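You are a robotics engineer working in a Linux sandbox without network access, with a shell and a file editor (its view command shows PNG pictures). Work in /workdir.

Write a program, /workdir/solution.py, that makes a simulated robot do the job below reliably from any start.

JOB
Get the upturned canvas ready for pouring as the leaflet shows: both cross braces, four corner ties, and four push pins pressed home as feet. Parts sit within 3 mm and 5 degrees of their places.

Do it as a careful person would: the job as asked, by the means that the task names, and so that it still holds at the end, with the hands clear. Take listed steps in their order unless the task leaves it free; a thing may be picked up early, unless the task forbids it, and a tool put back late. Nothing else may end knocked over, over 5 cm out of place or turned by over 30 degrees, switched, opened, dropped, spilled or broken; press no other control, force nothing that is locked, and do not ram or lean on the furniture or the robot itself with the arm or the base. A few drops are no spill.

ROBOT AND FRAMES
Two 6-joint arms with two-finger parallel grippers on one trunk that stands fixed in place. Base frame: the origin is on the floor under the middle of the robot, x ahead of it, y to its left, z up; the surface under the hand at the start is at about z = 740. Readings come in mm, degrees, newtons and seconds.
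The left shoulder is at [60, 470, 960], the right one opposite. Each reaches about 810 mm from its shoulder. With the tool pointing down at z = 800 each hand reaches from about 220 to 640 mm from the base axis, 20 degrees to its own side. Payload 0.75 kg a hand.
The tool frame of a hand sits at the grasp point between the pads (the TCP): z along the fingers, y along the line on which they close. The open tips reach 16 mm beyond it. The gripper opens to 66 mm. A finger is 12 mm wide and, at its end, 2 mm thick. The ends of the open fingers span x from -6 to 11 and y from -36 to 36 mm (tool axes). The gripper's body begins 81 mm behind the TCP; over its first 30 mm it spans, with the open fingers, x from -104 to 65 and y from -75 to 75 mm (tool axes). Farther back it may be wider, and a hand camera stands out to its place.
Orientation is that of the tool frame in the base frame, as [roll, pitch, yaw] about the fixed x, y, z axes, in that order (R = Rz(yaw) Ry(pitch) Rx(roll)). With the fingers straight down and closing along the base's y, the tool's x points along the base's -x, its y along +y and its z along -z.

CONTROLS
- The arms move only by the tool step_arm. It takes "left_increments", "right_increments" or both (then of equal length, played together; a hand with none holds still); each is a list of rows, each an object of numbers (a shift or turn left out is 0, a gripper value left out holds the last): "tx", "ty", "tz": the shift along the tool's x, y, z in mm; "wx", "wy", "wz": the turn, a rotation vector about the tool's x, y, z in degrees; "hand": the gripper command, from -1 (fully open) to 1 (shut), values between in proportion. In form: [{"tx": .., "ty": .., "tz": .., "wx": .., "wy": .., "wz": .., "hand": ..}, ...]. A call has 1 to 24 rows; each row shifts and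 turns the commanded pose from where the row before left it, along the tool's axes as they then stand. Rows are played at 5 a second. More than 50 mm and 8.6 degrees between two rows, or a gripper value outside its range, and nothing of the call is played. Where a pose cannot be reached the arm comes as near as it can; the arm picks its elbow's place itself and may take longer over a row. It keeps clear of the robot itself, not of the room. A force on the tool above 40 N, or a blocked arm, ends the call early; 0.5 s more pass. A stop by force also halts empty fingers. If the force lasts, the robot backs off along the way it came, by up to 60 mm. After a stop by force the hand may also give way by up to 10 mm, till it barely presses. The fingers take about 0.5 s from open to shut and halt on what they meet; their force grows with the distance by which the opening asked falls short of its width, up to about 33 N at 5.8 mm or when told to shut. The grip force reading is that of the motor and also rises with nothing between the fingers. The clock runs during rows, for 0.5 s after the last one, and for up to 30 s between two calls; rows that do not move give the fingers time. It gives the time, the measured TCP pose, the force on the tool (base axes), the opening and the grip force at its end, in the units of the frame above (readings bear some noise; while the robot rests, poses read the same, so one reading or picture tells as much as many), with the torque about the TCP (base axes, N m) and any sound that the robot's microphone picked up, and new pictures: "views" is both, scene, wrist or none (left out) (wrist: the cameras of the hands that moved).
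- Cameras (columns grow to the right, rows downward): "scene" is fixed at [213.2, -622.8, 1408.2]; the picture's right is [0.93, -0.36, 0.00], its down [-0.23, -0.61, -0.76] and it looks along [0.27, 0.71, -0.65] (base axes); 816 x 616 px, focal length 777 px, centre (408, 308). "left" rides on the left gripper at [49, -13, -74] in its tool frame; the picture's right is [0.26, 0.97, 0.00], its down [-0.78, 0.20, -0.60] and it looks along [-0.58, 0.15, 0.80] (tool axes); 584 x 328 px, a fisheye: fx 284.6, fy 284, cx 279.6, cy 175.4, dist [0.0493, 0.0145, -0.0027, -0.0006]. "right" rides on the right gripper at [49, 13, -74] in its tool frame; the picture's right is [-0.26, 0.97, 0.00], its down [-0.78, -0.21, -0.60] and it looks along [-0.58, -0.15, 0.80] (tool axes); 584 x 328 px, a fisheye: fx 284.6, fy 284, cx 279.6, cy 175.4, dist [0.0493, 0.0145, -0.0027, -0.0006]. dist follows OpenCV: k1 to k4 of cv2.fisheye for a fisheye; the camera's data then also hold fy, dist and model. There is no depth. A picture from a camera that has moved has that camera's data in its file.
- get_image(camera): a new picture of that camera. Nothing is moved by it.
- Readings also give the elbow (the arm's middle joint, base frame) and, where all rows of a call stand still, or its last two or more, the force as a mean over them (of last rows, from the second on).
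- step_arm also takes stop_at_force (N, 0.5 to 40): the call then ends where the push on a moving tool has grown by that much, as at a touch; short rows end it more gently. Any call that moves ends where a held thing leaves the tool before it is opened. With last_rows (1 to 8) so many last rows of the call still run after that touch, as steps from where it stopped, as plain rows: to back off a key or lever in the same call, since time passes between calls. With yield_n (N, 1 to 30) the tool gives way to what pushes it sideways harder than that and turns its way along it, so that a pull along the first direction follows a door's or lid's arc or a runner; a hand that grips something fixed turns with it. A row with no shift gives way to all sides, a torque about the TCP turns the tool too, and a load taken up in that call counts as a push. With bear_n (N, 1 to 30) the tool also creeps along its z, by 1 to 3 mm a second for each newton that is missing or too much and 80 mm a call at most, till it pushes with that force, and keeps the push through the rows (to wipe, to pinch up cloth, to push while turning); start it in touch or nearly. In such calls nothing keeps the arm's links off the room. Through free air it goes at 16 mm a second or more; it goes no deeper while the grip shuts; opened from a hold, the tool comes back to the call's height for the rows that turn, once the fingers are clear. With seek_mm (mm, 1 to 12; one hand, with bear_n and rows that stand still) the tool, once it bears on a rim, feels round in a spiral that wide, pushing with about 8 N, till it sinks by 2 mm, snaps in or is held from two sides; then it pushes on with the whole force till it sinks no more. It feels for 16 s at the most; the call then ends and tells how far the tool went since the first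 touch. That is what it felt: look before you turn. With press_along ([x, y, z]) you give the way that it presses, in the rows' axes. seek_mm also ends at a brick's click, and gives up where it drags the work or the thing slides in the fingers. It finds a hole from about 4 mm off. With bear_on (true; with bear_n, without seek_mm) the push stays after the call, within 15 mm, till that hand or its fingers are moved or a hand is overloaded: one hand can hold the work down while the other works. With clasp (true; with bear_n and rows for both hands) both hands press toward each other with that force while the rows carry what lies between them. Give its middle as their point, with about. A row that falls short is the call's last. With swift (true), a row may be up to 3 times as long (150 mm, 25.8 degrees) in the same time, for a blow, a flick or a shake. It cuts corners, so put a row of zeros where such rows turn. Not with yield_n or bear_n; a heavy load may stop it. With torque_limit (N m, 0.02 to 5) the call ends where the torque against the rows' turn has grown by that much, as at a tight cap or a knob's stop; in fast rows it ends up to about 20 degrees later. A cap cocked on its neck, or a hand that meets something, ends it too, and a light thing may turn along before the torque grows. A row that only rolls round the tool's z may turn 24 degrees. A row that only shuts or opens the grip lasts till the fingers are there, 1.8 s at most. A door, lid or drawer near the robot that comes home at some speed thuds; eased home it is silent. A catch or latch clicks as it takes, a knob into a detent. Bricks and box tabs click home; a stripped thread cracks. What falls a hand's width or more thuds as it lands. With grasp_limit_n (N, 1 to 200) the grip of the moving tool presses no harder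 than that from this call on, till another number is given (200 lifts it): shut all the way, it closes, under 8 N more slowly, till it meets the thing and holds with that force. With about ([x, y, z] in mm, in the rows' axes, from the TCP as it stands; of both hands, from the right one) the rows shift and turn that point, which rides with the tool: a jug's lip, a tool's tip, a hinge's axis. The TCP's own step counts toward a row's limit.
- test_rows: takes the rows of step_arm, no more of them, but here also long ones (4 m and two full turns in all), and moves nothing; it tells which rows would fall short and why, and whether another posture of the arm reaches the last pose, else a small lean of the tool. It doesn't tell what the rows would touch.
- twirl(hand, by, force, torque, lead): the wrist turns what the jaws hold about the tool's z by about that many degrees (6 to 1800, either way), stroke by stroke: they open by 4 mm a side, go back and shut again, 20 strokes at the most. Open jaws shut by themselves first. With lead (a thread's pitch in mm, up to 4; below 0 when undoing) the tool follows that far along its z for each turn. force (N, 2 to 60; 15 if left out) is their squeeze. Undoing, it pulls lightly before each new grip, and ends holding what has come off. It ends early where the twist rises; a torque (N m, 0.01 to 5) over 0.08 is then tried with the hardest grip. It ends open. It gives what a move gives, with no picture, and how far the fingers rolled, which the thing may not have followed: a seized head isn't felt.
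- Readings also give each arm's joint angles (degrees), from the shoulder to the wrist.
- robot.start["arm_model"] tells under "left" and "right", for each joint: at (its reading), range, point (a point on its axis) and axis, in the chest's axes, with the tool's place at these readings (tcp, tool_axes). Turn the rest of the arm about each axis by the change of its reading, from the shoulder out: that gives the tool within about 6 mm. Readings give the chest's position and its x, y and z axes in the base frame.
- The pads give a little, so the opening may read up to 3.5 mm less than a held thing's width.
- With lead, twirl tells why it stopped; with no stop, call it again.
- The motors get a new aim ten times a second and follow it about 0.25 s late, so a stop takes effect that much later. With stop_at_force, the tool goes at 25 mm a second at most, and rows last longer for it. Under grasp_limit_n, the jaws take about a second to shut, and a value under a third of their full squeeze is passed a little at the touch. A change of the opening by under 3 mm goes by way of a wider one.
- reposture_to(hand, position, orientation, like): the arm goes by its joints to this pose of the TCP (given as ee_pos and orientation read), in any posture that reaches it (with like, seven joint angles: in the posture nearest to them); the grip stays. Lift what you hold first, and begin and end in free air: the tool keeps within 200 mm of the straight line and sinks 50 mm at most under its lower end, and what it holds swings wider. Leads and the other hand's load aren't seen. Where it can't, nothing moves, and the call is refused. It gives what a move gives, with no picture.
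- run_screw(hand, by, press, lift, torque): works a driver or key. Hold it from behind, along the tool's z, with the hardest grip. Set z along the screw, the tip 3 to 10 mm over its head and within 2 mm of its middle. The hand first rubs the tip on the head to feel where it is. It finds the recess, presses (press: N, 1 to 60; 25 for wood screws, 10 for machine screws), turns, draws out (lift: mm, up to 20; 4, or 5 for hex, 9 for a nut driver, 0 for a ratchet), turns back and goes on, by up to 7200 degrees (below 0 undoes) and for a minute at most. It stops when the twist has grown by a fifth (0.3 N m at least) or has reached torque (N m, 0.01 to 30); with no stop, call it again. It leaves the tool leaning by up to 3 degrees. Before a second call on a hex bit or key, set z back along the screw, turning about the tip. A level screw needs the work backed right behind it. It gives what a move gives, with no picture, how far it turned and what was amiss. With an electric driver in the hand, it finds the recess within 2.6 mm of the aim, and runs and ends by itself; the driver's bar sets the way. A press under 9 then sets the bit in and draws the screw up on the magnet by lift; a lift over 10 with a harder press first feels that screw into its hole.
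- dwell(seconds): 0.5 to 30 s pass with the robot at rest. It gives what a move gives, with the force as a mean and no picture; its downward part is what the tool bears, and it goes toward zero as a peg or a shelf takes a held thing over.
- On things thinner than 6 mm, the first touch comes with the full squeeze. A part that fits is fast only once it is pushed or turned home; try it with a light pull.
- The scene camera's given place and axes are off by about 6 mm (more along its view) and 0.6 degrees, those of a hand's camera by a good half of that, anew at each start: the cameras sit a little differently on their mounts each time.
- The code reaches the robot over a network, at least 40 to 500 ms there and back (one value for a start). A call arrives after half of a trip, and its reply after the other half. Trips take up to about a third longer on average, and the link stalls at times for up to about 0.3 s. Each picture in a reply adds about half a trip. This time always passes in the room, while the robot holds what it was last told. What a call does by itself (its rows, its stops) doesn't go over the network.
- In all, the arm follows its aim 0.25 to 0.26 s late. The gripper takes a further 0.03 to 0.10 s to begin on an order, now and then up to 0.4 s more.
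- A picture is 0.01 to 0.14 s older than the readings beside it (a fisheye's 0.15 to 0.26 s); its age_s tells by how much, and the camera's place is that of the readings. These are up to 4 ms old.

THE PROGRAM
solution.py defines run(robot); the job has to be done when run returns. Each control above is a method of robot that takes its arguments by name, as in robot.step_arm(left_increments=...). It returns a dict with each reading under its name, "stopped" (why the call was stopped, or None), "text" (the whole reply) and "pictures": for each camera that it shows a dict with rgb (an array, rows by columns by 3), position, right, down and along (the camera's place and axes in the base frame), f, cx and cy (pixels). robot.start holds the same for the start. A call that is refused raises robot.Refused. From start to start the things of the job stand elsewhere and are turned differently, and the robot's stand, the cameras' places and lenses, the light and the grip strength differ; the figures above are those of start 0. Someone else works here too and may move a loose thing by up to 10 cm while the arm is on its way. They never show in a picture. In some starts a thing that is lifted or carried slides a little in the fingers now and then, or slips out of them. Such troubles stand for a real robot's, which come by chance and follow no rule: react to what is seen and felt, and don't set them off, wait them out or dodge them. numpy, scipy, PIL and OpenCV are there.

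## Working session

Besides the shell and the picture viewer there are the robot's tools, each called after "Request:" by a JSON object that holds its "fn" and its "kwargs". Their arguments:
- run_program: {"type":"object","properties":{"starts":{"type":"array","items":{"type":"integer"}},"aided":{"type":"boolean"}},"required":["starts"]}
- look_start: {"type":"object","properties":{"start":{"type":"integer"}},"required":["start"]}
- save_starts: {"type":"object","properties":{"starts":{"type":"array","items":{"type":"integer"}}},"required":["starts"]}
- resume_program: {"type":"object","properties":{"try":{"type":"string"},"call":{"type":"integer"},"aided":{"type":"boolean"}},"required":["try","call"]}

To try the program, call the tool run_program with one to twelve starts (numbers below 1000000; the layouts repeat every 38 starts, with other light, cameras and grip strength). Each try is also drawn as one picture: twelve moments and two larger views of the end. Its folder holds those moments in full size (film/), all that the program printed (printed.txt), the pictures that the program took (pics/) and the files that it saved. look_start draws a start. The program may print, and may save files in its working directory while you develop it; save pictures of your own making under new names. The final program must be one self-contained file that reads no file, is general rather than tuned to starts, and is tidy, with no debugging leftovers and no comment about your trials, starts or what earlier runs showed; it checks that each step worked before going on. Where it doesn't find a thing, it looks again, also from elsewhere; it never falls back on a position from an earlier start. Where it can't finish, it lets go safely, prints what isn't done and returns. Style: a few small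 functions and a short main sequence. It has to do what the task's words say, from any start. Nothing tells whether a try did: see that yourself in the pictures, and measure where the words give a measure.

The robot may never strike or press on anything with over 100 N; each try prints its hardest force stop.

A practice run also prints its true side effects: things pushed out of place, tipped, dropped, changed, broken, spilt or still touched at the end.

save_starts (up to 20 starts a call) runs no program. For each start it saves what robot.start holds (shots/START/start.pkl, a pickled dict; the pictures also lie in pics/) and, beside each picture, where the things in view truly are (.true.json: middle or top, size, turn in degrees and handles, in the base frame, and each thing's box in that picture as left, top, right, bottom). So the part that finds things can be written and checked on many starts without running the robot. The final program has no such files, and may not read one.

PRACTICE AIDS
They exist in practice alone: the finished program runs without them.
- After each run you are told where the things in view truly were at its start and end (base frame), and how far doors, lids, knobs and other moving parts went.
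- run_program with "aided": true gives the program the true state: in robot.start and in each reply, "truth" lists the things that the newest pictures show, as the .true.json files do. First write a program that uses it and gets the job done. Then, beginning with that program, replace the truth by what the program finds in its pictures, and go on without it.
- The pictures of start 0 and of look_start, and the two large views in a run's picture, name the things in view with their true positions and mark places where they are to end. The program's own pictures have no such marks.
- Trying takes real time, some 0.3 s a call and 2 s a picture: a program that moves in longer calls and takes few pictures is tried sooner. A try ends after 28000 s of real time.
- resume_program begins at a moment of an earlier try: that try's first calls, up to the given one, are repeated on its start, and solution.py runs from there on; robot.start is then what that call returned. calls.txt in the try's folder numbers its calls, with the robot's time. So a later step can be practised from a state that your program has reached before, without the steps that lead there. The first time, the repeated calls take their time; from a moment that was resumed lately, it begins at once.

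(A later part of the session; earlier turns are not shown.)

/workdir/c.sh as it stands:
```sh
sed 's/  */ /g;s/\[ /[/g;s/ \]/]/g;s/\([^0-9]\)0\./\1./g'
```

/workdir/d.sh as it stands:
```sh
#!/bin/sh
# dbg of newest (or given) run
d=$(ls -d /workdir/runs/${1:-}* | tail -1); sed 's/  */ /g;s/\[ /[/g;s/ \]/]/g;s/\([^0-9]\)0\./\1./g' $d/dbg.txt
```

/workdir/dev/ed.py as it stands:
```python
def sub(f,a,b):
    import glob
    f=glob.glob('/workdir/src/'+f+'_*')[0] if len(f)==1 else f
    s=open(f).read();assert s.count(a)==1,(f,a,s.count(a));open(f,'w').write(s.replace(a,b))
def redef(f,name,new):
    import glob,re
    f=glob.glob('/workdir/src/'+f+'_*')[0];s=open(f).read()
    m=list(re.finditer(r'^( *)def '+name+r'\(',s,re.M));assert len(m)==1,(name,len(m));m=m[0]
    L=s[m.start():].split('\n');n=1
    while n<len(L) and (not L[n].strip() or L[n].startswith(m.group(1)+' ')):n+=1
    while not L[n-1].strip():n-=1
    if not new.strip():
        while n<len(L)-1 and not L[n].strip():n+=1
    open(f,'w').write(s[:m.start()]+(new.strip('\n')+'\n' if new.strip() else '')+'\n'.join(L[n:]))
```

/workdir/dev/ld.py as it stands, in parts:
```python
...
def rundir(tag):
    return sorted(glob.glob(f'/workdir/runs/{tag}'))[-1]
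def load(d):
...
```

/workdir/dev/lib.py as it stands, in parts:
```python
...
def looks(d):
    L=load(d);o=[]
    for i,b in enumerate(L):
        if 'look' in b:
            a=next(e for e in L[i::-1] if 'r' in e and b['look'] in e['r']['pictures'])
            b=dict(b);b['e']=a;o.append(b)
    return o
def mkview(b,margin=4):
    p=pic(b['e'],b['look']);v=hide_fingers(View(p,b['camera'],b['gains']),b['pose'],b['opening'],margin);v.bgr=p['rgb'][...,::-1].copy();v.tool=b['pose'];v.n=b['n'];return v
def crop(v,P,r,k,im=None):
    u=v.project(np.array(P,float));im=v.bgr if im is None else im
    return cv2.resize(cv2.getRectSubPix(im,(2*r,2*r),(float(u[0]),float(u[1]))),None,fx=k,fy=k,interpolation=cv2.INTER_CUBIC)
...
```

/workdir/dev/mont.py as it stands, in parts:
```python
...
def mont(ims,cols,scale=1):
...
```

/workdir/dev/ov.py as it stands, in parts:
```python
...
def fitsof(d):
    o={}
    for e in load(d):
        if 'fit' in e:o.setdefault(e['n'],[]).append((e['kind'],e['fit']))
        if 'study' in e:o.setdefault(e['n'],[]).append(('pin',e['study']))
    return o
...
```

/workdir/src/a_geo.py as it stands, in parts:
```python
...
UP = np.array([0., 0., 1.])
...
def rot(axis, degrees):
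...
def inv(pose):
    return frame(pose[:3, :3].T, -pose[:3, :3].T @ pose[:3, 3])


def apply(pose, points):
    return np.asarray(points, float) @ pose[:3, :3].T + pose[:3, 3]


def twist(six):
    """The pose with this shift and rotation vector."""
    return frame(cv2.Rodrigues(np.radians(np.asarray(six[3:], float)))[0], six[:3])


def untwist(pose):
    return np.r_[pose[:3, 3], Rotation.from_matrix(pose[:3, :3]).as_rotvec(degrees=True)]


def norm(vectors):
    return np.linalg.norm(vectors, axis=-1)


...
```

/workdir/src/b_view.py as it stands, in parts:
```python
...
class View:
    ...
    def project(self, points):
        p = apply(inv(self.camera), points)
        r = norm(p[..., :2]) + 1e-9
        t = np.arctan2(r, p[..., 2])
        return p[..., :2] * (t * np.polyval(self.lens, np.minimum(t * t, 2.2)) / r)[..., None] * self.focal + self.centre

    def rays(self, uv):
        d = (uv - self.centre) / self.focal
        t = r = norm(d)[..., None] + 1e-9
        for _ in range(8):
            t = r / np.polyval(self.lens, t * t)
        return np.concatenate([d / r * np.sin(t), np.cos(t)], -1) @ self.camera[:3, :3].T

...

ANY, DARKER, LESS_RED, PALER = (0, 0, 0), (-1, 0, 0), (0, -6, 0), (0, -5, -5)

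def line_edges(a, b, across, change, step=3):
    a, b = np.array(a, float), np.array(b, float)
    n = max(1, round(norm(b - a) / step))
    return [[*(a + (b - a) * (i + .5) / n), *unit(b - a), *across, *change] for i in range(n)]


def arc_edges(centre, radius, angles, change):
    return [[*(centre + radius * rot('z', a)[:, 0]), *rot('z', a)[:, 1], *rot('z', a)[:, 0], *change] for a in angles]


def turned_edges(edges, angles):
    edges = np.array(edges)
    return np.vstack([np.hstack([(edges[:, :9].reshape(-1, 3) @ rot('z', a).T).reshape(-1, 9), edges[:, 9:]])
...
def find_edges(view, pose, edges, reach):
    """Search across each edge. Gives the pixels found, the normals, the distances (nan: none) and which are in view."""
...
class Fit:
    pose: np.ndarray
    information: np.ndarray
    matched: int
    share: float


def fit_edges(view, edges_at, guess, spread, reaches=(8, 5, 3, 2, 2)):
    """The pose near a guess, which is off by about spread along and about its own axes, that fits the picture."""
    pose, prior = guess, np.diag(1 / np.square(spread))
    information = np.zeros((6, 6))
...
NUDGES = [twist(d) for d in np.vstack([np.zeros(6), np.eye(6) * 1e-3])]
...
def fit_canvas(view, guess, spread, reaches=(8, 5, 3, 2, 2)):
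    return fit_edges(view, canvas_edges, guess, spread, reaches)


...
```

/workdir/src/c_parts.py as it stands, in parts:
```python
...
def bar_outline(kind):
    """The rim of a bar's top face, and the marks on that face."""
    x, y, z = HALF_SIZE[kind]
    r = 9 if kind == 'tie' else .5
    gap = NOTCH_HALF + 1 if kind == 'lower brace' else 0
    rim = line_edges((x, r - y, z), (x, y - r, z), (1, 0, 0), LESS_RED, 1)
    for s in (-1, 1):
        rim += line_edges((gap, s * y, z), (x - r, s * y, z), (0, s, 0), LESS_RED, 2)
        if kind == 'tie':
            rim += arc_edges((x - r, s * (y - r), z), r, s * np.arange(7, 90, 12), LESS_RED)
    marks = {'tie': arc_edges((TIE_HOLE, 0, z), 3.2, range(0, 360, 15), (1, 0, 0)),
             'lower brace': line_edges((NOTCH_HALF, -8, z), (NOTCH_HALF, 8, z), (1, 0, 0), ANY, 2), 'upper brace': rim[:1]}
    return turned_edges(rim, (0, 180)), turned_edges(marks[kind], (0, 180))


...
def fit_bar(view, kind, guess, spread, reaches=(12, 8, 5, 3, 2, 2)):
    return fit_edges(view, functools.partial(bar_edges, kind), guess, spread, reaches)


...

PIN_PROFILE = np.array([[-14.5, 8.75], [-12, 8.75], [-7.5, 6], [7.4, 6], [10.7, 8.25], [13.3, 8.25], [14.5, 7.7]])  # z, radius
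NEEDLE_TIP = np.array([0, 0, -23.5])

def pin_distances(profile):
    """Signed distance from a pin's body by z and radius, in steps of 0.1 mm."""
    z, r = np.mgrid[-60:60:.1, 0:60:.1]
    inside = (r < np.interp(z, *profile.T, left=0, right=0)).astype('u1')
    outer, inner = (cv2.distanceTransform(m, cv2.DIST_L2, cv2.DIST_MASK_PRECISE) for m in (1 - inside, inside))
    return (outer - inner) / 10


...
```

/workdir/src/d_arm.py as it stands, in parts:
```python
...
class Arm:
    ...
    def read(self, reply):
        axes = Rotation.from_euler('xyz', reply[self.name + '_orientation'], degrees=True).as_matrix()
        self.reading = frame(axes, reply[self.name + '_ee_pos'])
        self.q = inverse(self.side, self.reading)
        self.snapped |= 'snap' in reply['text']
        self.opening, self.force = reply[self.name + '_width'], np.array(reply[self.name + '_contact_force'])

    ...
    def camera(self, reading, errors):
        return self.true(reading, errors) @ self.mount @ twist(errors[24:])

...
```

View /workdir/start0/pics/000_scene.png

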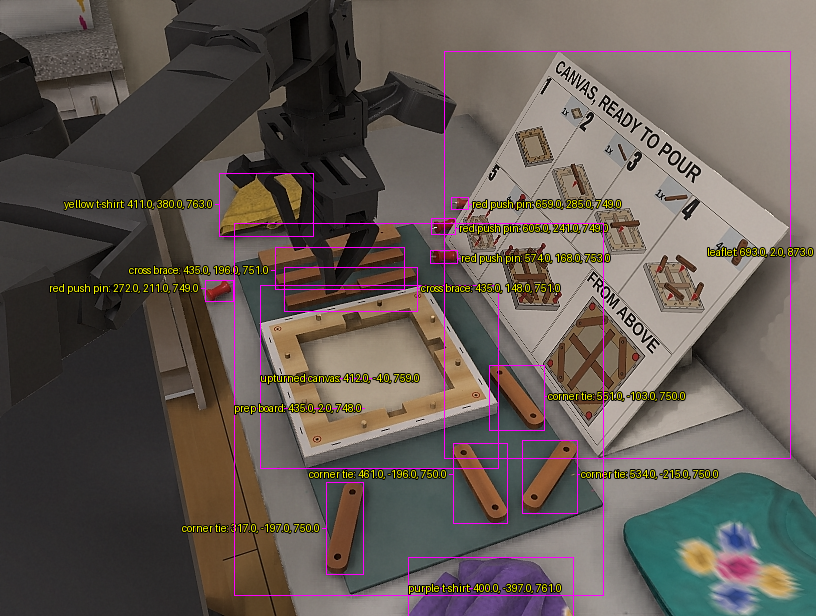

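```bash
cd /workdir && cat dev/t9.py dev/ov.py dev/ld.py dev/mont.py dev/t6.py; ./d.sh 021_start1 | grep 'TROUBLE\|CHECK\|press\|PLAN\|lined\|held\|!!\| at ' | cut -c1-150 | head -70
```

```text
from ov import *
ims=[];W=[]
for t in ('021_start1','021_start2','021_start34'):
    d=rundir(t);F=fitsof(d)
    for b in looks(d):
        for kind,P in F.get(b['n'],[]):
            to=b['camera'][:3,3]-P[:3,3]
            if kind!='pin' or abs(angle(to,P[:3,2])-90)>14 or norm(to)>135 or b['opening']<20:continue
            v=mkview(b);z=P[:3,2];y=unit(np.cross(to,z));Q=frame(np.c_[z,y,np.cross(z,y)],P[:3,3])
            im=np.dstack([v.plan(v.bgr[...,c],Q,(25,12),.1) for c in range(3)]).astype('u1')
            for s in(-1,1):cv2.polylines(im,[(PIN_PROFILE*[10,10*s]+[250,120]).astype('i4')],False,(0,255,0),1)
            cv2.putText(im,f"{t[9:]} {b['n']} {norm(to):.0f} {angle(to,z):.0f} z{P[2,3]:.1f}",(3,15),0,.5,(0,255,255),1);ims.append(im)
print(len(ims));cv2.imwrite('/workdir/tmp/a.jpg',mont(ims[:9],3))
from lib import *
import sys
def fitsof(d):
    o={}
    for e in load(d):
        if 'fit' in e:o.setdefault(e['n'],[]).append((e['kind'],e['fit']))
        if 'study' in e:o.setdefault(e['n'],[]).append(('pin',e['study']))
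    return o
def draw(v,F,k=2):
    im=cv2.resize(v.bgr,None,fx=k,fy=k,interpolation=cv2.INTER_CUBIC)
    for kind,P in F:
        if kind=='pin':drawpin(v,P,im,k=k);continue
        E=canvas_edges(v,P) if kind=='canvas' else bar_edges(kind,v,P)
        _,_,off,seen=find_edges(v,P,E,2)
        for u,o,s in zip(v.project(apply(P,E[:,:3])),off,seen):
            if s:cv2.circle(im,tuple((((u+.5)*k-.5)*16).astype(int).tolist()),14,((0,255,0) if kind!='canvas' else (255,120,0)) if abs(o)<1.2 else (255,0,255),-1,cv2.LINE_AA,4)
    return im
if __name__=='__main__':
    d=rundir(sys.argv[1]);F=fitsof(d);B=looks(d);ims=[]
    box=[int(x) for x in sys.argv[4].split(',')] if len(sys.argv)>4 else [100,0,470,280];k=float(sys.argv[5]) if len(sys.argv)>5 else 2
    for n in map(int,sys.argv[2].split(',')):
        b=min(B,key=lambda b:abs(b['n']-abs(n)));im=draw(mkview(b),F.get(b['n'],[]) if n>0 else [],k)[int(box[1]*k):int(box[3]*k),int(box[0]*k):int(box[2]*k)].copy();cv2.putText(im,str(b['n']),(5,20),0,.6,(0,255,255),2);ims.append(im)
    cv2.imwrite('/workdir/tmp/a.jpg',mont(ims,int(sys.argv[3]) if len(sys.argv)>3 else 2))
import pickle,cv2,glob,os
def rundir(tag):
    return sorted(glob.glob(f'/workdir/runs/{tag}'))[-1]
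def load(d):
    out=[]
    with open(d+'/log.pkl','rb') as f:
        while True:
            try: out.append(pickle.load(f))
            except (EOFError,pickle.UnpicklingError): break
    for c in ['left','right','scene']:
        fs=sorted(glob.glob(f'{d}/pics/*_{c}.png'),key=lambda f:int(os.path.basename(f).split('_')[0]))
        es=[e for e in out if 'r' in e and c in e['r']['pictures']]
        if len(fs)!=len(es): print('pic mismatch',c,len(fs),len(es))
        for e,f in zip(es,fs): e['r']['pictures'][c]['file']=f
    return out
def pic(e,c):
    p=dict(e['r']['pictures'][c]);p['rgb']=cv2.imread(p['file'])[...,::-1].copy();return p
import cv2,numpy as np,sys
def mont(ims,cols,scale=1):
    ims=[cv2.resize(i,None,fx=scale,fy=scale,interpolation=cv2.INTER_AREA if scale<1 else cv2.INTER_CUBIC) if scale!=1 else i for i in ims]
    h=max(i.shape[0] for i in ims);w=max(i.shape[1] for i in ims)
    rows=(len(ims)+cols-1)//cols
    o=np.zeros((rows*h,cols*w,3),np.uint8)
    for k,i in enumerate(ims):
        if i.ndim==2:i=cv2.cvtColor(i,cv2.COLOR_GRAY2BGR)
        o[k//cols*h:k//cols*h+i.shape[0],k%cols*w:k%cols*w+i.shape[1]]=i
    return o
if __name__=='__main__':
    cv2.imwrite(sys.argv[1],mont([cv2.imread(f) for f in sys.argv[4:]],int(sys.argv[2]),float(sys.argv[3])))
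from sv import *
import lib,time
b=rest('017_start22','cal',None)
for a in b.arms:a.errors*=0
for s in map(int,sys.argv[1:]):
    T=tlay.things(s);g=lambda n:[t for t in T if n in t['name']];rs=np.random.RandomState(s)
    B=g('board')[0];C=g('canvas')[0];L=g('leaflet')
    b.board=flat(*B['centre'][:2],743,0);b.canvas=flat(*C['centre'][:2],764,(C['yaw']+45)%90-45)
    L=L[0]['centre'] if L else np.add(B['centre'],[258,0,0]);b.leaflet=frame(rot('y',-61),[L[0]-99,L[1],740])@shift(152)
    b.fitted=[];b.loose=[Part('lower brace' if t['tilt']<90 else 'upper brace',flat(*t['centre'],t['yaw'])) for t in g('brace')]+[Part('tie',flat(*t['centre'],t['yaw'])@shift(z=.5)) for t in g('tie')]
    b.loose+=[Part('pin',pin_pose(t['centre'],t['yaw']+rs.choice([-90,90]),t['tilt'])) for t in g('pin')]
    for p in b.loose:
        if p.kind=='pin' and abs(p.pose[2,2])>.5:p.pose=p.pose@shift(z=4.5)
    o=f'{s}: ';t0=time.time()
    for slot in SLOTS:
        for k in range(3):
            try:m=plan(b,slot)
            except Trouble:o+=f'FAIL{[p.pose[:3,3].round().tolist() for p in b.loose if p.kind==slot.kind]} ';break
            o+=f"{m.arm.name[0]}{angle(m.take.tool[:3,2],-UP):.0f}/{angle(m.put.tool[:3,2],-UP):.0f}:{m.cost:.0f}"+(' ' if m.final else f"@{m.put.part[2,3]-700:.0f}>")
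            if m.final:b.loose.remove(m.part);break
            m.part.pose=m.put.part
        b.fitted.append(slot)
    print(o,f'{time.time()-t0:.0f}s',flush=True)
59 122s PLAN pin left True 6.27 [378.33 110.15 753.46] [581.66 46.05 778.5] 43.83 45.0
64 151s PLAN pin left True 6.63 [366.47 155.78 753.9] [581.66 46.05 778.5] 45.17 50.0
68 160s PLAN pin left True 6.7 [366.85 154.73 752.42] [581.66 46.05 778.5] 40.92 50.0
79 178s at [.01 -.36 -.75 .05 .2 -.21] [-2.5 3.8 1.3]
82 182s held 11.5 75.12 .83 [.1 -.33 1.31 .8 -.52 .]
84 187s held 11.2 62.44 .61 [-.23 -.05 .82 .44 .14 .]
84 187s lined [1.99 2.99 -22.41 .2] [.46 -.5]
96 197s held 11.2 63.2 .61 [.25 -.04 .4 .3 .24 .]
96 197s lined [.71 -.63 .01 .06] [.23 .15]
100 200s press [-.06 -.22 -10.35 .05] [.76 .19] [-6.1 4.4 9.]
101 202s press [-.61 1. -9.1 -.01] [1.38 .38] [-4.5 4. 10.8]
102 203s press [-1.06 1.57 -7.49 -.21] [1.28 .37] [-5.1 4.1 14.2]
103 205s !! ['heard: snap']
103 205s press [-1.52 1.54 -4.25 -.14] [1.26 .55] [-3.8 2.6 15.]
109 211s CHECK pin 118.6 .53 [-.94 .1 1.98 -.36 -3.55 .] TRUE [1. -2. 1.] t4
109 211s PLAN pin right False 9.52 [356.1 44.19 752.55] [405.26 -46.16 772.69] 23.87 14.96
116 233s PLAN pin left False 9.6 [325.22 101.64 748.64] [489.69 -9. 754.5] 25.75 30.0
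120 248s PLAN pin left False 10.94 [325.67 100.36 746.75] [489.69 -9. 754.5] 27.59 30.0
130 264s at [1.68 -. .06 -.08 1.18 .33] [.3 -1.7 .1]
133 268s held 12.4 72.71 .92 [1.06 -.07 .6 .52 2.85 -.]
136 275s held 12.4 73.25 .93 [.25 .17 .24 .29 2.26 -.]
150 290s PLAN pin right True 1.15 [491.17 -10.91 754.5] [582.9 -138.84 778.81] 45.0 44.93
158 302s at [.29 -.29 .22 .01 1.18 .52] [.5 1.1 .9]
161 306s held 13.5 71.33 .74 [1.77 .61 .6 -.37 -1. .]
164 312s held 13.5 70.63 .87 [.54 .25 1.48 .07 1.01 .]
164 312s lined [1.51 3.5 -13.25 .04] [-.84 -.81]
174 320s held 13.5 68.58 .85 [.57 .3 1.46 .11 1.04 .]
174 320s lined [-1.95 -1.88 -4.83 -.02] [-1.26 1.03]
178 325s held 13.3 65.91 .82 [.54 .28 1.38 .03 .93 .]
178 325s lined [-.48 -.42 -9.23 -.41] [-.74 .65]
181 327s held 13.3 63.53 .79 [.4 .24 1.13 .04 .75 -.]
181 327s lined [-1.82 -.33 -10.55 -.11] [-1.5 .91]
184 328s held 13.3 63.64 .8 [.33 .24 .97 .16 .66 .]
184 328s lined [-1. -.66 -11.83 .24] [-2.34 .73]
188 331s held 13.3 61.4 .77 [.33 .2 1.02 .05 .75 .]
188 331s lined [-2.21 -.7 -9.57 .1] [-2.81 1.45]
194 336s TROUBLE the pin could not be lined up
218 376s PLAN pin right False 12.04 [354.93 43.74 751.6] [404.98 -47.02 771.27] 17.55 14.86
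222 401s PLAN pin left False 11.63 [355.93 43.89 751.82] [404.98 -47.02 771.27] 2.26 12.14
232 415s at [18.94 4.24 -4.4 .29 -3.2 .89] [-1.3 2.6 .1]
233 416s TROUBLE the fingers missed the pin
258 460s PLAN pin left False 16.01 [379.43 107.93 752.52] [454.7 -9.31 754.5] 6.38 15.0
264 489s PLAN pin left False 14.07 [378.96 107.84 753.25] [454.7 -9.31 754.5] 13.21 15.0
273 506s at [.54 -.54 -.35 .01 -1.65 .28] [-.6 .6 .8]
276 509s held 11.5 73.88 .91 [2.26 -.09 1.11 .51 3.65 -.]
278 512s held 11.4 54.12 .71 [1.12 .12 -.78 .08 -6.34 -.]
286 522s PLAN pin right True 1.92 [457.21 -11.12 754.5] [582.92 -139.1 777.75] 45.0 45.11
295 536s at [.37 -.01 -.67 .21 .33 .55] [-2.1 -.9 2.6]
298 539s held 12.8 74.77 .93 [.05 .49 1.01 .66 1.55 -.]
300 545s held 12.8 78.31 .89 [. .38 .94 .34 1.18 -.]
300 545s TROUBLE the canvas is no longer where it was seen
```

```bash
cd /workdir/dev && python3 ov.py 021_start1 -84,96,-164,174,-300,109 3 130,20,430,260 1.7
```

```text
(no output)
```

View /workdir/tmp/a.jpg

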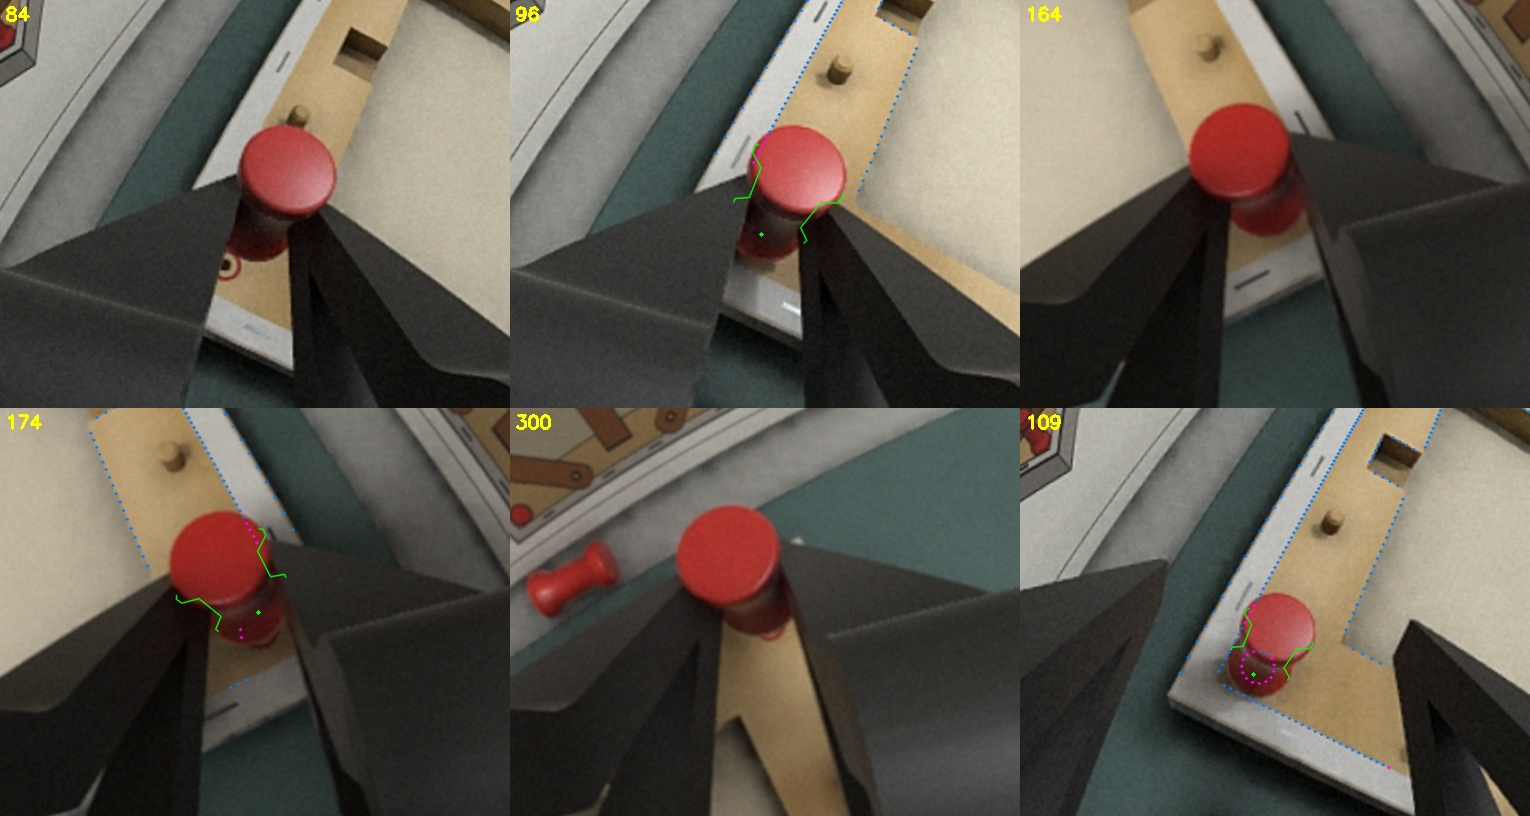

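```bash
cd /workdir && cp -r src old/src_0340 && cd dev && cat sv.py t3.py t4.py | head -70; cat > /tmp/ed1.py <<'E'
from ed import *
redef('b','fit_edges','''
def fit_edges(views, edges_at, guess, spread, reaches=(8, 5, 3, 2, 2)):
    """The pose near a guess, which is off by about spread along and about its own axes, that fits the pictures."""
    pose, prior = guess, np.diag(1 / np.square(spread))
    for reach in reaches:
        searches = [(view, edges[:, :3], *find_edges(view, pose, edges, reach))
                    for view in views for edges in [edges_at(view, pose)]]
        for width in np.maximum(.5, reach / np.array([3, 4.5, 6])):
            misses = np.hstack([((view.project([apply(pose @ nudge, points) for nudge in NUDGES]) - found) * normal).sum(2)
                                for view, points, found, normal, _, _ in searches])
            misses = misses[:, np.isfinite(misses[0])]
            slopes = (misses[1:] - misses[0]) * 1e3
            weighted = slopes / (width + misses[0] ** 2 / width) ** 2
            information = weighted @ slopes.T
            pull = weighted @ misses[0] + prior @ untwist(inv(guess) @ pose)
            pose = pose @ twist(-np.linalg.solve(information + prior, pull))
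    offsets, seen = np.hstack([find_edges(view, pose, edges_at(view, pose), 2)[2:] for view in views])
    return Fit(pose, information, int((abs(offsets) < 1.2).sum()), int(seen.sum()))
''')
sub('b','''    matched: int
    share: float
''','''    matched: int
    seen: int

    @property
    def share(self):
        return self.matched / max(self.seen, 20)
''')
sub('b','return fit_edges(view, canvas_edges','return fit_edges([view], canvas_edges')
sub('c','return fit_edges(view, functools','return fit_edges([view], functools')
sub('b','ANY, DARKER, LESS_RED, PALER = (0, 0, 0), (-1, 0, 0), (0, -6, 0), (0, -5, -5)','ANY, DARKER, LESS_RED, PALER, YELLOWER = (0, 0, 0), (-1, 0, 0), (0, -6, 0), (0, -5, -5), (0, -3, 3)')
redef('b','arc_edges','''
def arc_edges(centre, radius, angles, change):
    x, y, z = centre
    return [[x + radius * c, y + radius * s, z, -s, c, 0, c, s, 0, *change]
            for c, s in zip(np.cos(np.radians(angles)), np.sin(np.radians(angles)))]
''')
sub('c','''def pin_distances(''','''def pin_edges(view, pose):
    """A pin's outline in the picture: the lines where its faces turn away, and the arcs of its rims between them."""
    eye, (z, r) = apply(inv(pose), view.camera[:3, 3]), PIN_PROFILE.T
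    facing_eye, slopes, edges = np.degrees(np.arctan2(eye[1], eye[0])), np.diff(r) / np.diff(z), []
    away = np.degrees(np.arccos(np.clip((r[1:] + slopes * (eye[2] - z[1:])) / norm(eye[:2]), -1, 1)))
    for k, side in itertools.product(range(1, len(z) - 1), (-1, 1)):
        if slopes[k - 1] > slopes[k]:
            angles = [facing_eye + side * a for a in range(4, 180, 8) if (a < away[k - 1]) != (a < away[k])]
            edges += arc_edges((0, 0, z[k]), r[k], angles, YELLOWER)
        if 0 < away[k] < 180:
            out = rot('z', facing_eye + side * away[k])[:, 0]
            edges += line_edges(r[k] * out + z[k] * UP, r[k + 1] * out + z[k + 1] * UP, out, YELLOWER, 1.3)
    edges, levels = np.array(edges), np.linspace(z[1], z[-2], 30)[:, None, None]
    crossings = eye + (edges[:, :3] - eye) * (levels - eye[2]) / (edges[:, 2:3] - eye[2] + 1e-9)
    return edges[(norm(crossings[..., :2]) > np.interp(crossings[..., 2], z, r) - .15).all(0)]


def pin_distances(''')
E
python3 - <<'E'
exec(open('/tmp/ed1.py').read())
E
cat > t10.py <<'E'
from ov import *
import lib
sets=[]
for t in ('021_start1','021_start2','021_start34'):
    d=rundir(t);F=fitsof(d);cur=[]
    L=load(d);st={e['n']:e for e in L if 'study' in e};B=looks(d)
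    for i,b in enumerate(B):
        if b['n'] in st and (i+1==len(B) or B[i+1]['n'] not in st):
            e=st[b['n']];sets.append((t,b['n'],'study',e['study'],[mkview(x) for x in B[i+1-e['views']:i+1]]))
        elif b['n'] not in st:
            for kind,P in F.get(b['n'],[]):
                if kind=='pin':sets.append((t,b['n'],'held' if b['opening']<20 else 'sight',P,[mkview(b)]))
if __name__=='__main__':
    lib.PIN_PROFILE=np.array([[-14.6,0],[-14.5, 8.9], [-12, 8.9], [-7, 6.3], [7, 6.3], [10.7, 8.6], [13.3, 8.6], [14.5, 7.9],[14.6,0]])
    for t,n,k,P,V in sets:
        f=fit_edges(V,pin_edges,P,[8]*3+[30]*3)
        print(t[9:],n,k,len(V),f.matched,round(f.share,2),untwist(inv(P)@f.pose)[:5],f.pose[2,3].round(1))
E
python3 t10.py | ../c.sh
```

```text
from lib import *
import sys
sys.path.append('/workdir/tmp')
import importlib.util
spec=importlib.util.spec_from_file_location('tlay','/workdir/tmp/lay.py');tlay=importlib.util.module_from_spec(spec);spec.loader.exec_module(tlay)
def loadrun(tag,ck='cal'):
    b=rest(tag,ck,None);B=looks(rundir(tag));V=[]
    G={n:np.median([white_balance(pic(e['e'],n)['rgb']) for e in B if e['look']==n],0) for n in SIDES}
    for e in B:
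        e['gains']=G[e['look']];a=b.arms[e['look']=='right'];e['camera']=a.camera(e['reading'],a.errors);e['pose']=a.true(e['reading']);V.append(mkview(e,5))
    T={}
    for e in load(rundir(tag)):
        if 'r' in e:
            for t in e['r'].get('truth') or []:T[(t['name'],tuple(np.round(np.array(t['centre'])/4)))]=t
    return b,V,list(T.values())
def rgbplan(V,z):
    P=shift(z=z)@GRID_CENTRE;S=[]
    for v in V:
        c=v.plan(np.ones_like(v.clear),P,*GRID_HALF,GRID)>.99
        im=np.dstack([v.plan(v.bgr[...,k],P,*GRID_HALF,GRID) for k in range(3)]);im[~c]=np.nan;S.append(im)
    return np.nan_to_num(np.nanmedian(S,0)).astype('u1')
if __name__=='__main__':
    ims=[]
    for s in (1,10,22,23,33,34):
        b,V,T=loadrun(f'017_start{s}');ims.append(rgbplan(V,750)[::-1]);print(s,len(V),[(t['centre'],t['size'],t['yaw'],t['foot_top_z']) for t in T if t['name']=='leaflet'],b.canvas[:3,3],[t['centre'] for t in T if 'canvas' in t['name']])
    cv2.imwrite('/workdir/tmp/a.jpg',mont(ims,3,1.3))
from sv import *
import lib,time
if len(sys.argv)>2:lib.dbg=lambda *a:print('  ',*[round(float(x),2) if isinstance(x,(float,np.floating)) else x for x in a])
for s in sys.argv[1].split(','):
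    b,V,T=loadrun(f'017_start{s}');t0=time.time()
    c=[t for t in T if 'canvas' in t['name']][0];W=inv(b.canvas@inv(flat(*c['centre'][:2],764,(c['yaw']+45)%90-45)))
    find_fixtures(b,V[:-9]);t1=time.time()
    V=[unhidden(b,v) for v in V];b.cloth=map_cloth(V[-9:]);t2=time.time();b.loose=find_bars(b,V);t3=time.time();b.loose+=find_pins(b,V)
    print(s,'times',np.diff([t0,t1,t2,t3,time.time()]))
    def err(n,p):
        p=apply(W,p);t=min([t for t in T if n in t['name']],key=lambda t:norm(p-t['centre']));return (p-t['centre']).round(1),t['yaw'],t['tilt']
    print('board',err('board',b.board[:3,3]),'leaf',err('leaflet',apply(b.leaflet,(-152,0,0))+[99,0,133]))
    for p in b.loose:
        if p.kind=='pin':z=(W@p.pose)[:3,2];print('pin',*err('pin',apply(p.pose,(0,0,-4.5))),'az',np.degrees(np.arctan2(z[1],z[0])).round(),'tilt',angle(z,UP).round())
        else:print(p.kind,*err(p.kind.split()[-1],p.pose[:3,3]),yaw_of(W@p.pose).round(),end=' | ')
    b.redraw();cv2.imwrite(f'/workdir/tmp/h{s}.png',cv2.applyColorMap(np.clip((b.heights[0]-738)*3.5,0,255).astype('u1')[::-1],cv2.COLORMAP_TURBO))
from sv import *
ims=[]
for s in sys.argv[1].split(','):
    b,V,T=loadrun(f'017_start{s}');find_fixtures(b,V[:-9]);V=[unhidden(b,v) for v in V];P=find_pins(b,V)
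    for p in P:ims+=[pincrop(v,[p.pose],p.pose[:3,3],size=150) for v in best_views(V,p.pose[:3,3],5)]
cv2.imwrite('/workdir/tmp/a.jpg',mont(ims,10,1))
1 64 study 2 129 .77 [.21 .05 -.04 -.3 -.58] 753.3
1 68 study 2 176 .92 [.03 -.02 -.11 -.61 -.28] 752.4
1 71 sight 1 92 1.0 [-1.52 .19 -1.76 -.27 -.87] 752.7
1 74 sight 1 70 .85 [-1.49 .45 -2.56 -.43 -1.55] 753.2
1 82 held 1 27 1.0 [-1.52 .14 -3.17 -2.35 -.92] 789.7
1 84 held 1 15 .5 [.28 -.86 -1.46 -6.11 -10.47] 810.2
1 96 held 1 4 .13 [.37 -.7 -1.38 -4.85 -10.82] 788.2
1 109 sight 1 70 .97 [-2.26 .57 -5.43 -1.2 -1.84] 775.0
1 116 study 3 205 .72 [-.29 -.18 .09 .71 -1.81] 751.9
1 120 study 2 153 .83 [.06 -.1 -.01 -.28 -.21] 746.7
1 122 sight 1 89 .99 [.13 .06 -.09 -.22 -.87] 747.7
1 125 sight 1 90 1.0 [-.22 .07 -.27 -.44 -2.99] 747.7
1 133 held 1 33 1.0 [-.34 -.05 -.16 -.93 -1.85] 782.8
1 136 held 1 31 .97 [-.45 -.09 -.3 -1.32 -3.09] 775.8
1 153 sight 1 85 .99 [-.65 -.14 -.83 -.08 .05] 755.6
1 155 sight 1 72 .92 [-.98 -.28 -1.79 .19 -1.05] 755.7
1 161 held 1 10 .42 [-.8 -.73 -1.45 -2.34 -.79] 791.2
1 164 held 1 1 .04 [-1. -.75 -2.06 -1.67 -2.14] 800.3
1 174 held 1 25 .96 [-2.67 -1.63 -6.85 -1.58 -3.02] 786.6
1 178 held 1 18 .82 [-1.93 -1.44 -5.05 -1.86 -1.41] 793.1
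1 181 held 1 17 .81 [-1.95 -1.51 -4.75 -3.29 .11] 794.7
1 184 held 1 12 .55 [. . . -. -.] 800.8
1 188 held 1 14 .67 [-1.55 -1.35 -4.11 -3.23 .26] 794.2
1 222 study 2 180 .95 [.31 -.01 .06 -.14 -1.5] 751.5
1 224 sight 1 92 1.0 [.84 .04 -.03 -.06 -.07] 750.3
1 230 sight 1 84 .89 [-2.59 -.36 -1.12 -1.28 4.46] 752.4
1 264 study 2 179 .94 [.37 .05 -.01 -.74 -1.57] 752.9
1 267 sight 1 91 .97 [-.97 -.04 -.13 -.13 .05] 752.7
1 269 sight 1 93 .99 [-1.63 .15 -.3 -.02 2.33] 751.5
1 276 held 1 32 .94 [-2.07 .28 -.3 -.05 .22] 784.8
1 278 held 1 30 .97 [-.92 -.23 .46 -3.39 -10.49] 772.7
1 289 sight 1 89 .97 [.19 .07 .23 -.39 .34] 756.3
1 291 sight 1 72 .9 [-.68 -.26 -1.22 -.15 -.84] 755.8
1 298 held 1 4 .17 [-.33 -.33 -.66 -.71 -1.16] 791.7
1 300 held 1 19 .79 [-.19 -.43 -.93 -.87 -1.74] 807.6
2 59 study 2 144 .75 [.25 -.05 -.01 -.69 -1.12] 747.6
2 62 sight 1 66 .88 [.07 -.03 .23 -.05 -.65] 748.1
2 64 sight 1 44 .59 [.22 -.12 .38 -.21 -.88] 748.7
2 72 held 1 3 .14 [-.9 .38 -1.94 2.07 -.02] 782.2
2 75 held 1 8 .36 [. . . . -.] 804.6
2 83 held 1 8 .36 [. . . -. -.] 793.8
2 88 held 1 0 .0 [-1.14 -.06 -.9 -.53 2.18] 791.5
2 91 held 1 8 .38 [-. . . . -.] 792.3
2 94 held 1 8 .4 [.12 2.44 -1.45 12.38 -.04] 791.2
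2 109 held 1 20 .74 [3.97 -.61 -1.19 -6.83 -29.58] 787.1
2 142 study 2 162 .86 [-.02 -.14 -.11 .01 -.41] 747.5
2 145 sight 1 92 .94 [-1.34 -.32 -.81 -.63 2.51] 747.9
2 148 sight 1 85 .87 [-2.41 -.53 -1.5 -.41 1.82] 748.3
2 155 held 1 33 .97 [-2.68 -.45 -1. .07 -2.06] 784.7
2 157 held 1 33 1.0 [-1.08 -.21 -.39 .31 -2.65] 788.2
2 171 sight 1 2 .03 [-1.72 2.18 -.5 9.15 8.39] 771.0
2 201 study 2 175 .94 [.17 -.14 -.06 .3 -.58] 746.9
2 215 study 5 275 .7 [.1 .13 .05 .36 -1.42] 779.5
2 218 sight 1 70 .85 [.91 -.33 1.42 -.5 -.7] 777.0
2 224 sight 1 55 .71 [-.55 .14 -1. -.22 .28] 778.5
34 59 study 2 132 .7 [.05 -.02 -.1 -.28 -.16] 748.3
34 63 study 2 170 .89 [.24 .02 .09 -.06 -.39] 747.6
34 66 sight 1 89 .97 [-2.09 .35 -2.57 -.57 -1.91] 746.4
34 69 sight 1 62 .72 [-3.55 .97 -6.17 -1.19 -5.21] 744.8
34 75 held 1 20 .71 [-.12 .06 -.43 -.17 -1.44] 785.2
34 78 held 1 28 .97 [-.37 -.22 -1.7 -2.98 -3.64] 807.0
34 107 study 2 130 .69 [.19 -.07 -.02 .04 -1.31] 747.9
34 109 sight 1 89 .95 [-1.38 .08 -.25 -.02 1.64] 746.3
34 111 sight 1 84 .89 [.12 -.02 .08 -.4 2.84] 747.6
34 120 held 1 32 .89 [-.16 .03 -.07 .01 1.09] 785.8
34 122 held 1 33 .92 [-.07 .04 .21 -.15 2.55] 788.3
34 133 sight 1 9 .13 [.79 -.69 2.27 2.34 2.09] 773.4
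34 162 study 2 171 .86 [.13 -.03 -.05 -.85 -2.28] 746.4
34 164 sight 1 95 .99 [-1.39 -.09 -.99 -.14 .61] 748.2
34 166 sight 1 81 .84 [-1.29 -.02 -.98 -.21 1.48] 748.7
34 172 held 1 34 .89 [.15 . .27 .41 -.02] 777.8
34 174 held 1 35 .95 [-.93 -.32 -.59 .26 .44] 772.9
34 189 sight 1 93 .99 [-.08 -.06 -.07 .15 .14] 756.3
34 192 sight 1 78 .95 [-1.52 .4 -2.66 -.7 -1.53] 755.2
34 200 held 1 18 .72 [.03 -.1 -.18 -1.06 -1.2] 791.9
34 203 held 1 23 1.0 [-.49 .32 -1.93 -.26 -2.01] 803.5
```

```bash
cd /workdir/dev && cat > t11.py <<'E'
from t10 import *
def prof(x): return np.array([[-x[0]-.01,0],[-x[0],x[1]-x[10]],[-x[0]+x[10],x[1]],[x[2],x[1]],[x[3],x[4]],[x[5],x[11]],[x[6],x[7]],[x[0]-x[8],x[7]],[x[0],x[7]-x[9]],[x[0]+.01,0]])
x=np.array([14.5,8.9,-12,-7,6.3,7,10.7,8.6,1.2,.7,.3,6.3])
def gaps(Pr,pose,o,d):
    o=apply(inv(pose),o);d=d@pose[:3,:3];o=o-d*(o*d).sum(1)[:,None]
    p=o[:,None]+np.linspace(-16,16,65)[:,None]*d[:,None];q=np.dstack([p[...,2],norm(p[...,:2])])[:,:,None]
    a,b=Pr[:-1],Pr[1:];t=np.clip(((q-a)*(b-a)).sum(-1)/((b-a)**2).sum(-1),0,1);D=norm(q-a-t[...,None]*(b-a)).min(-1)
    return (D*np.where(q[:,:,0,1]<np.interp(q[:,:,0,0],*Pr.T),-1,1)).min(1)
for it in range(3):
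    lib.PIN_PROFILE=prof(x);R=[];sc=[]
    for t,n,k,P,V in sets:
        if k=='held':continue
        fs=[fit_edges([v],pin_edges,P,[8]*3+[30]*3) for v in V]
        for v,f in zip(V,fs):
            if f.share>.84:
                u,_,o,_=find_edges(v,f.pose,pin_edges(v,f.pose),2);u=u[np.isfinite(o)];R.append((t,f.pose,np.tile(v.camera[:3,3],(len(u),1)),v.rays(u)))
        if len(V)>1 and min(f.share for f in fs)>.8:
            C=np.array([v.camera[:3,3] for v in V]);D=np.array([f.pose[:3,3] for f in fs])-C
            A=np.vstack([np.c_[np.eye(3),-d] for d in D]);s=np.linalg.lstsq(A,C.ravel(),rcond=None)[0];sc.append((t[9:],round(s[3],3),round(s[2],1)))
    JJ=[];rr=[];T=[]
    for t,P,o,d in R:
        g=gaps(prof(x),P,o,d);Jx=np.array([gaps(prof(x+e),P,o,d)-g for e in np.eye(len(x))*.05]).T/.05
        Jp=np.array([gaps(prof(x),P@twist(e),o,d)-g for e in np.eye(6)[:5]*.1]).T/.1
        w=1/np.sqrt(1+(g/.25)**2);Jx*=w[:,None];Jp*=w[:,None];g=g*w
        N=np.eye(len(g))-Jp@np.linalg.pinv(Jp);JJ.append(N@Jx);rr.append(N@g);T+=[t]*len(g)
    JJ=np.vstack(JJ);rr=np.concatenate(rr);T=np.array(T)
    def sol(m):return -np.linalg.solve(JJ[m].T@JJ[m]+np.diag([1e6]+[1]*11),JJ[m].T@rr[m])
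    print(len(R),rr.std(),*sc)
    if it==2:
        for t in set(T):print(t,x+sol(T==t))
    x=x+sol(T==T);x[10]=max(x[10],.05);print(x)
E
python3 t11.py | ../c.sh | sed 's/np.float64//g'
```

```text
47 .11329236670514484 ('1', (1.001), (753.8)) ('1', (1.006), (752.2)) ('1', (1.012), (750.8)) ('1', (1.013), (747.0)) ('1', (1.005), (751.5)) ('1', (1.012), (752.8)) ('2', (.975), (748.5)) ('2', (1.0), (747.5)) ('2', (1.003), (747.1)) ('34', (.956), (748.3)) ('34', (.96), (748.0)) ('34', (1.007), (746.5))
[14.5 8.84 -11.81 -7.12 6.16 7.15 10.82 8.46 1.22 .67 .3 6.16]
51 .1033386858857068 ('1', (.999), (753.8)) ('1', (1.006), (752.3)) ('1', (1.015), (750.7)) ('1', (1.014), (747.0)) ('1', (1.003), (751.5)) ('1', (1.012), (752.8)) ('2', (.978), (748.5)) ('2', (.998), (747.6)) ('2', (1.002), (747.1)) ('34', (1.005), (746.5))
[14.5 8.81 -11.72 -7.18 6.11 7.23 10.85 8.39 1.21 .64 .29 6.12]
49 .09932489143172711 ('1', (.998), (753.8)) ('1', (1.007), (752.3)) ('1', (1.014), (750.7)) ('1', (1.011), (747.0)) ('1', (1.006), (751.5)) ('1', (1.013), (752.8)) ('2', (.981), (748.4)) ('2', (.997), (747.5)) ('2', (.999), (747.2)) ('34', (1.014), (747.6)) ('34', (.973), (748.0)) ('34', (1.006), (746.5))
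021_start34 [14.5 8.77 -11.65 -7.17 6.09 7.28 10.82 8.26 1.1 .64 .29 6.01]
021_start2 [14.5 8.78 -11.63 -7.1 6.04 7.32 10.99 8.33 1.24 .52 .32 6.1]
021_start1 [14.5 8.77 -11.64 -7.19 6.1 7.24 10.86 8.36 1.19 .66 .31 6.11]
[14.5 8.77 -11.63 -7.17 6.08 7.26 10.88 8.33 1.17 .63 .3 6.09]
```

```bash
cd /workdir/dev && python3 - <<'E'
from ed import *
sub('c',"PIN_PROFILE = np.array([[-14.5, 8.75], [-12, 8.75], [-7.5, 6], [7.4, 6], [10.7, 8.25], [13.3, 8.25], [14.5, 7.7]])  # z, radius",
"""PIN_PROFILE = np.array([[-14.61, 0], [-14.6, 8.5], [-14.3, 8.82], [-11.7, 8.82], [-7.25, 6.12], [7.3, 6.12],
                        [10.95, 8.38], [13.4, 8.38], [14.6, 7.75], [14.61, 0]])  # z, radius""")
E
cat > t12.py <<'E'
from t10 import *
ims=[]
for t,n,k,P,V in sets:
    if k!='held':continue
    v=V[0];f=fit_edges(V,pin_edges,P,[3]*3+[4]*3)
    E=pin_edges(v,f.pose);u,_,o,s=find_edges(v,f.pose,E,3)
    r=60;K=2.5;im=crop(v,P[:3,3],r,K);O=v.project(P[:3,3])-r+.5
    m=cv2.resize(cv2.getRectSubPix(v.clear,(2*r,2*r),tuple(map(float,v.project(P[:3,3])))),None,fx=K,fy=K);im[...,0]=np.where(m<.5,120,im[...,0])
    for a,b,c in zip(v.project(apply(f.pose,E[:,:3])),u,s):
        cv2.circle(im,tuple((((a-O+.5)*K-.5)*16).astype(int).tolist()),16,(0,255,0) if c else (0,110,0),-1,cv2.LINE_AA,4)
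        if np.isfinite(b[0]):cv2.circle(im,tuple((((b-O+.5)*K-.5)*16).astype(int).tolist()),12,(0,255,255),-1,cv2.LINE_AA,4)
    cv2.putText(im,f'{t[9:]} {n} {f.matched}/{f.seen}',(3,15),0,.5,(0,255,255),1);ims.append(im)
cv2.imwrite('/workdir/tmp/a.jpg',mont(ims[:8]+ims[12:19],5))
E
python3 t12.py
```

```text
(no output)
```

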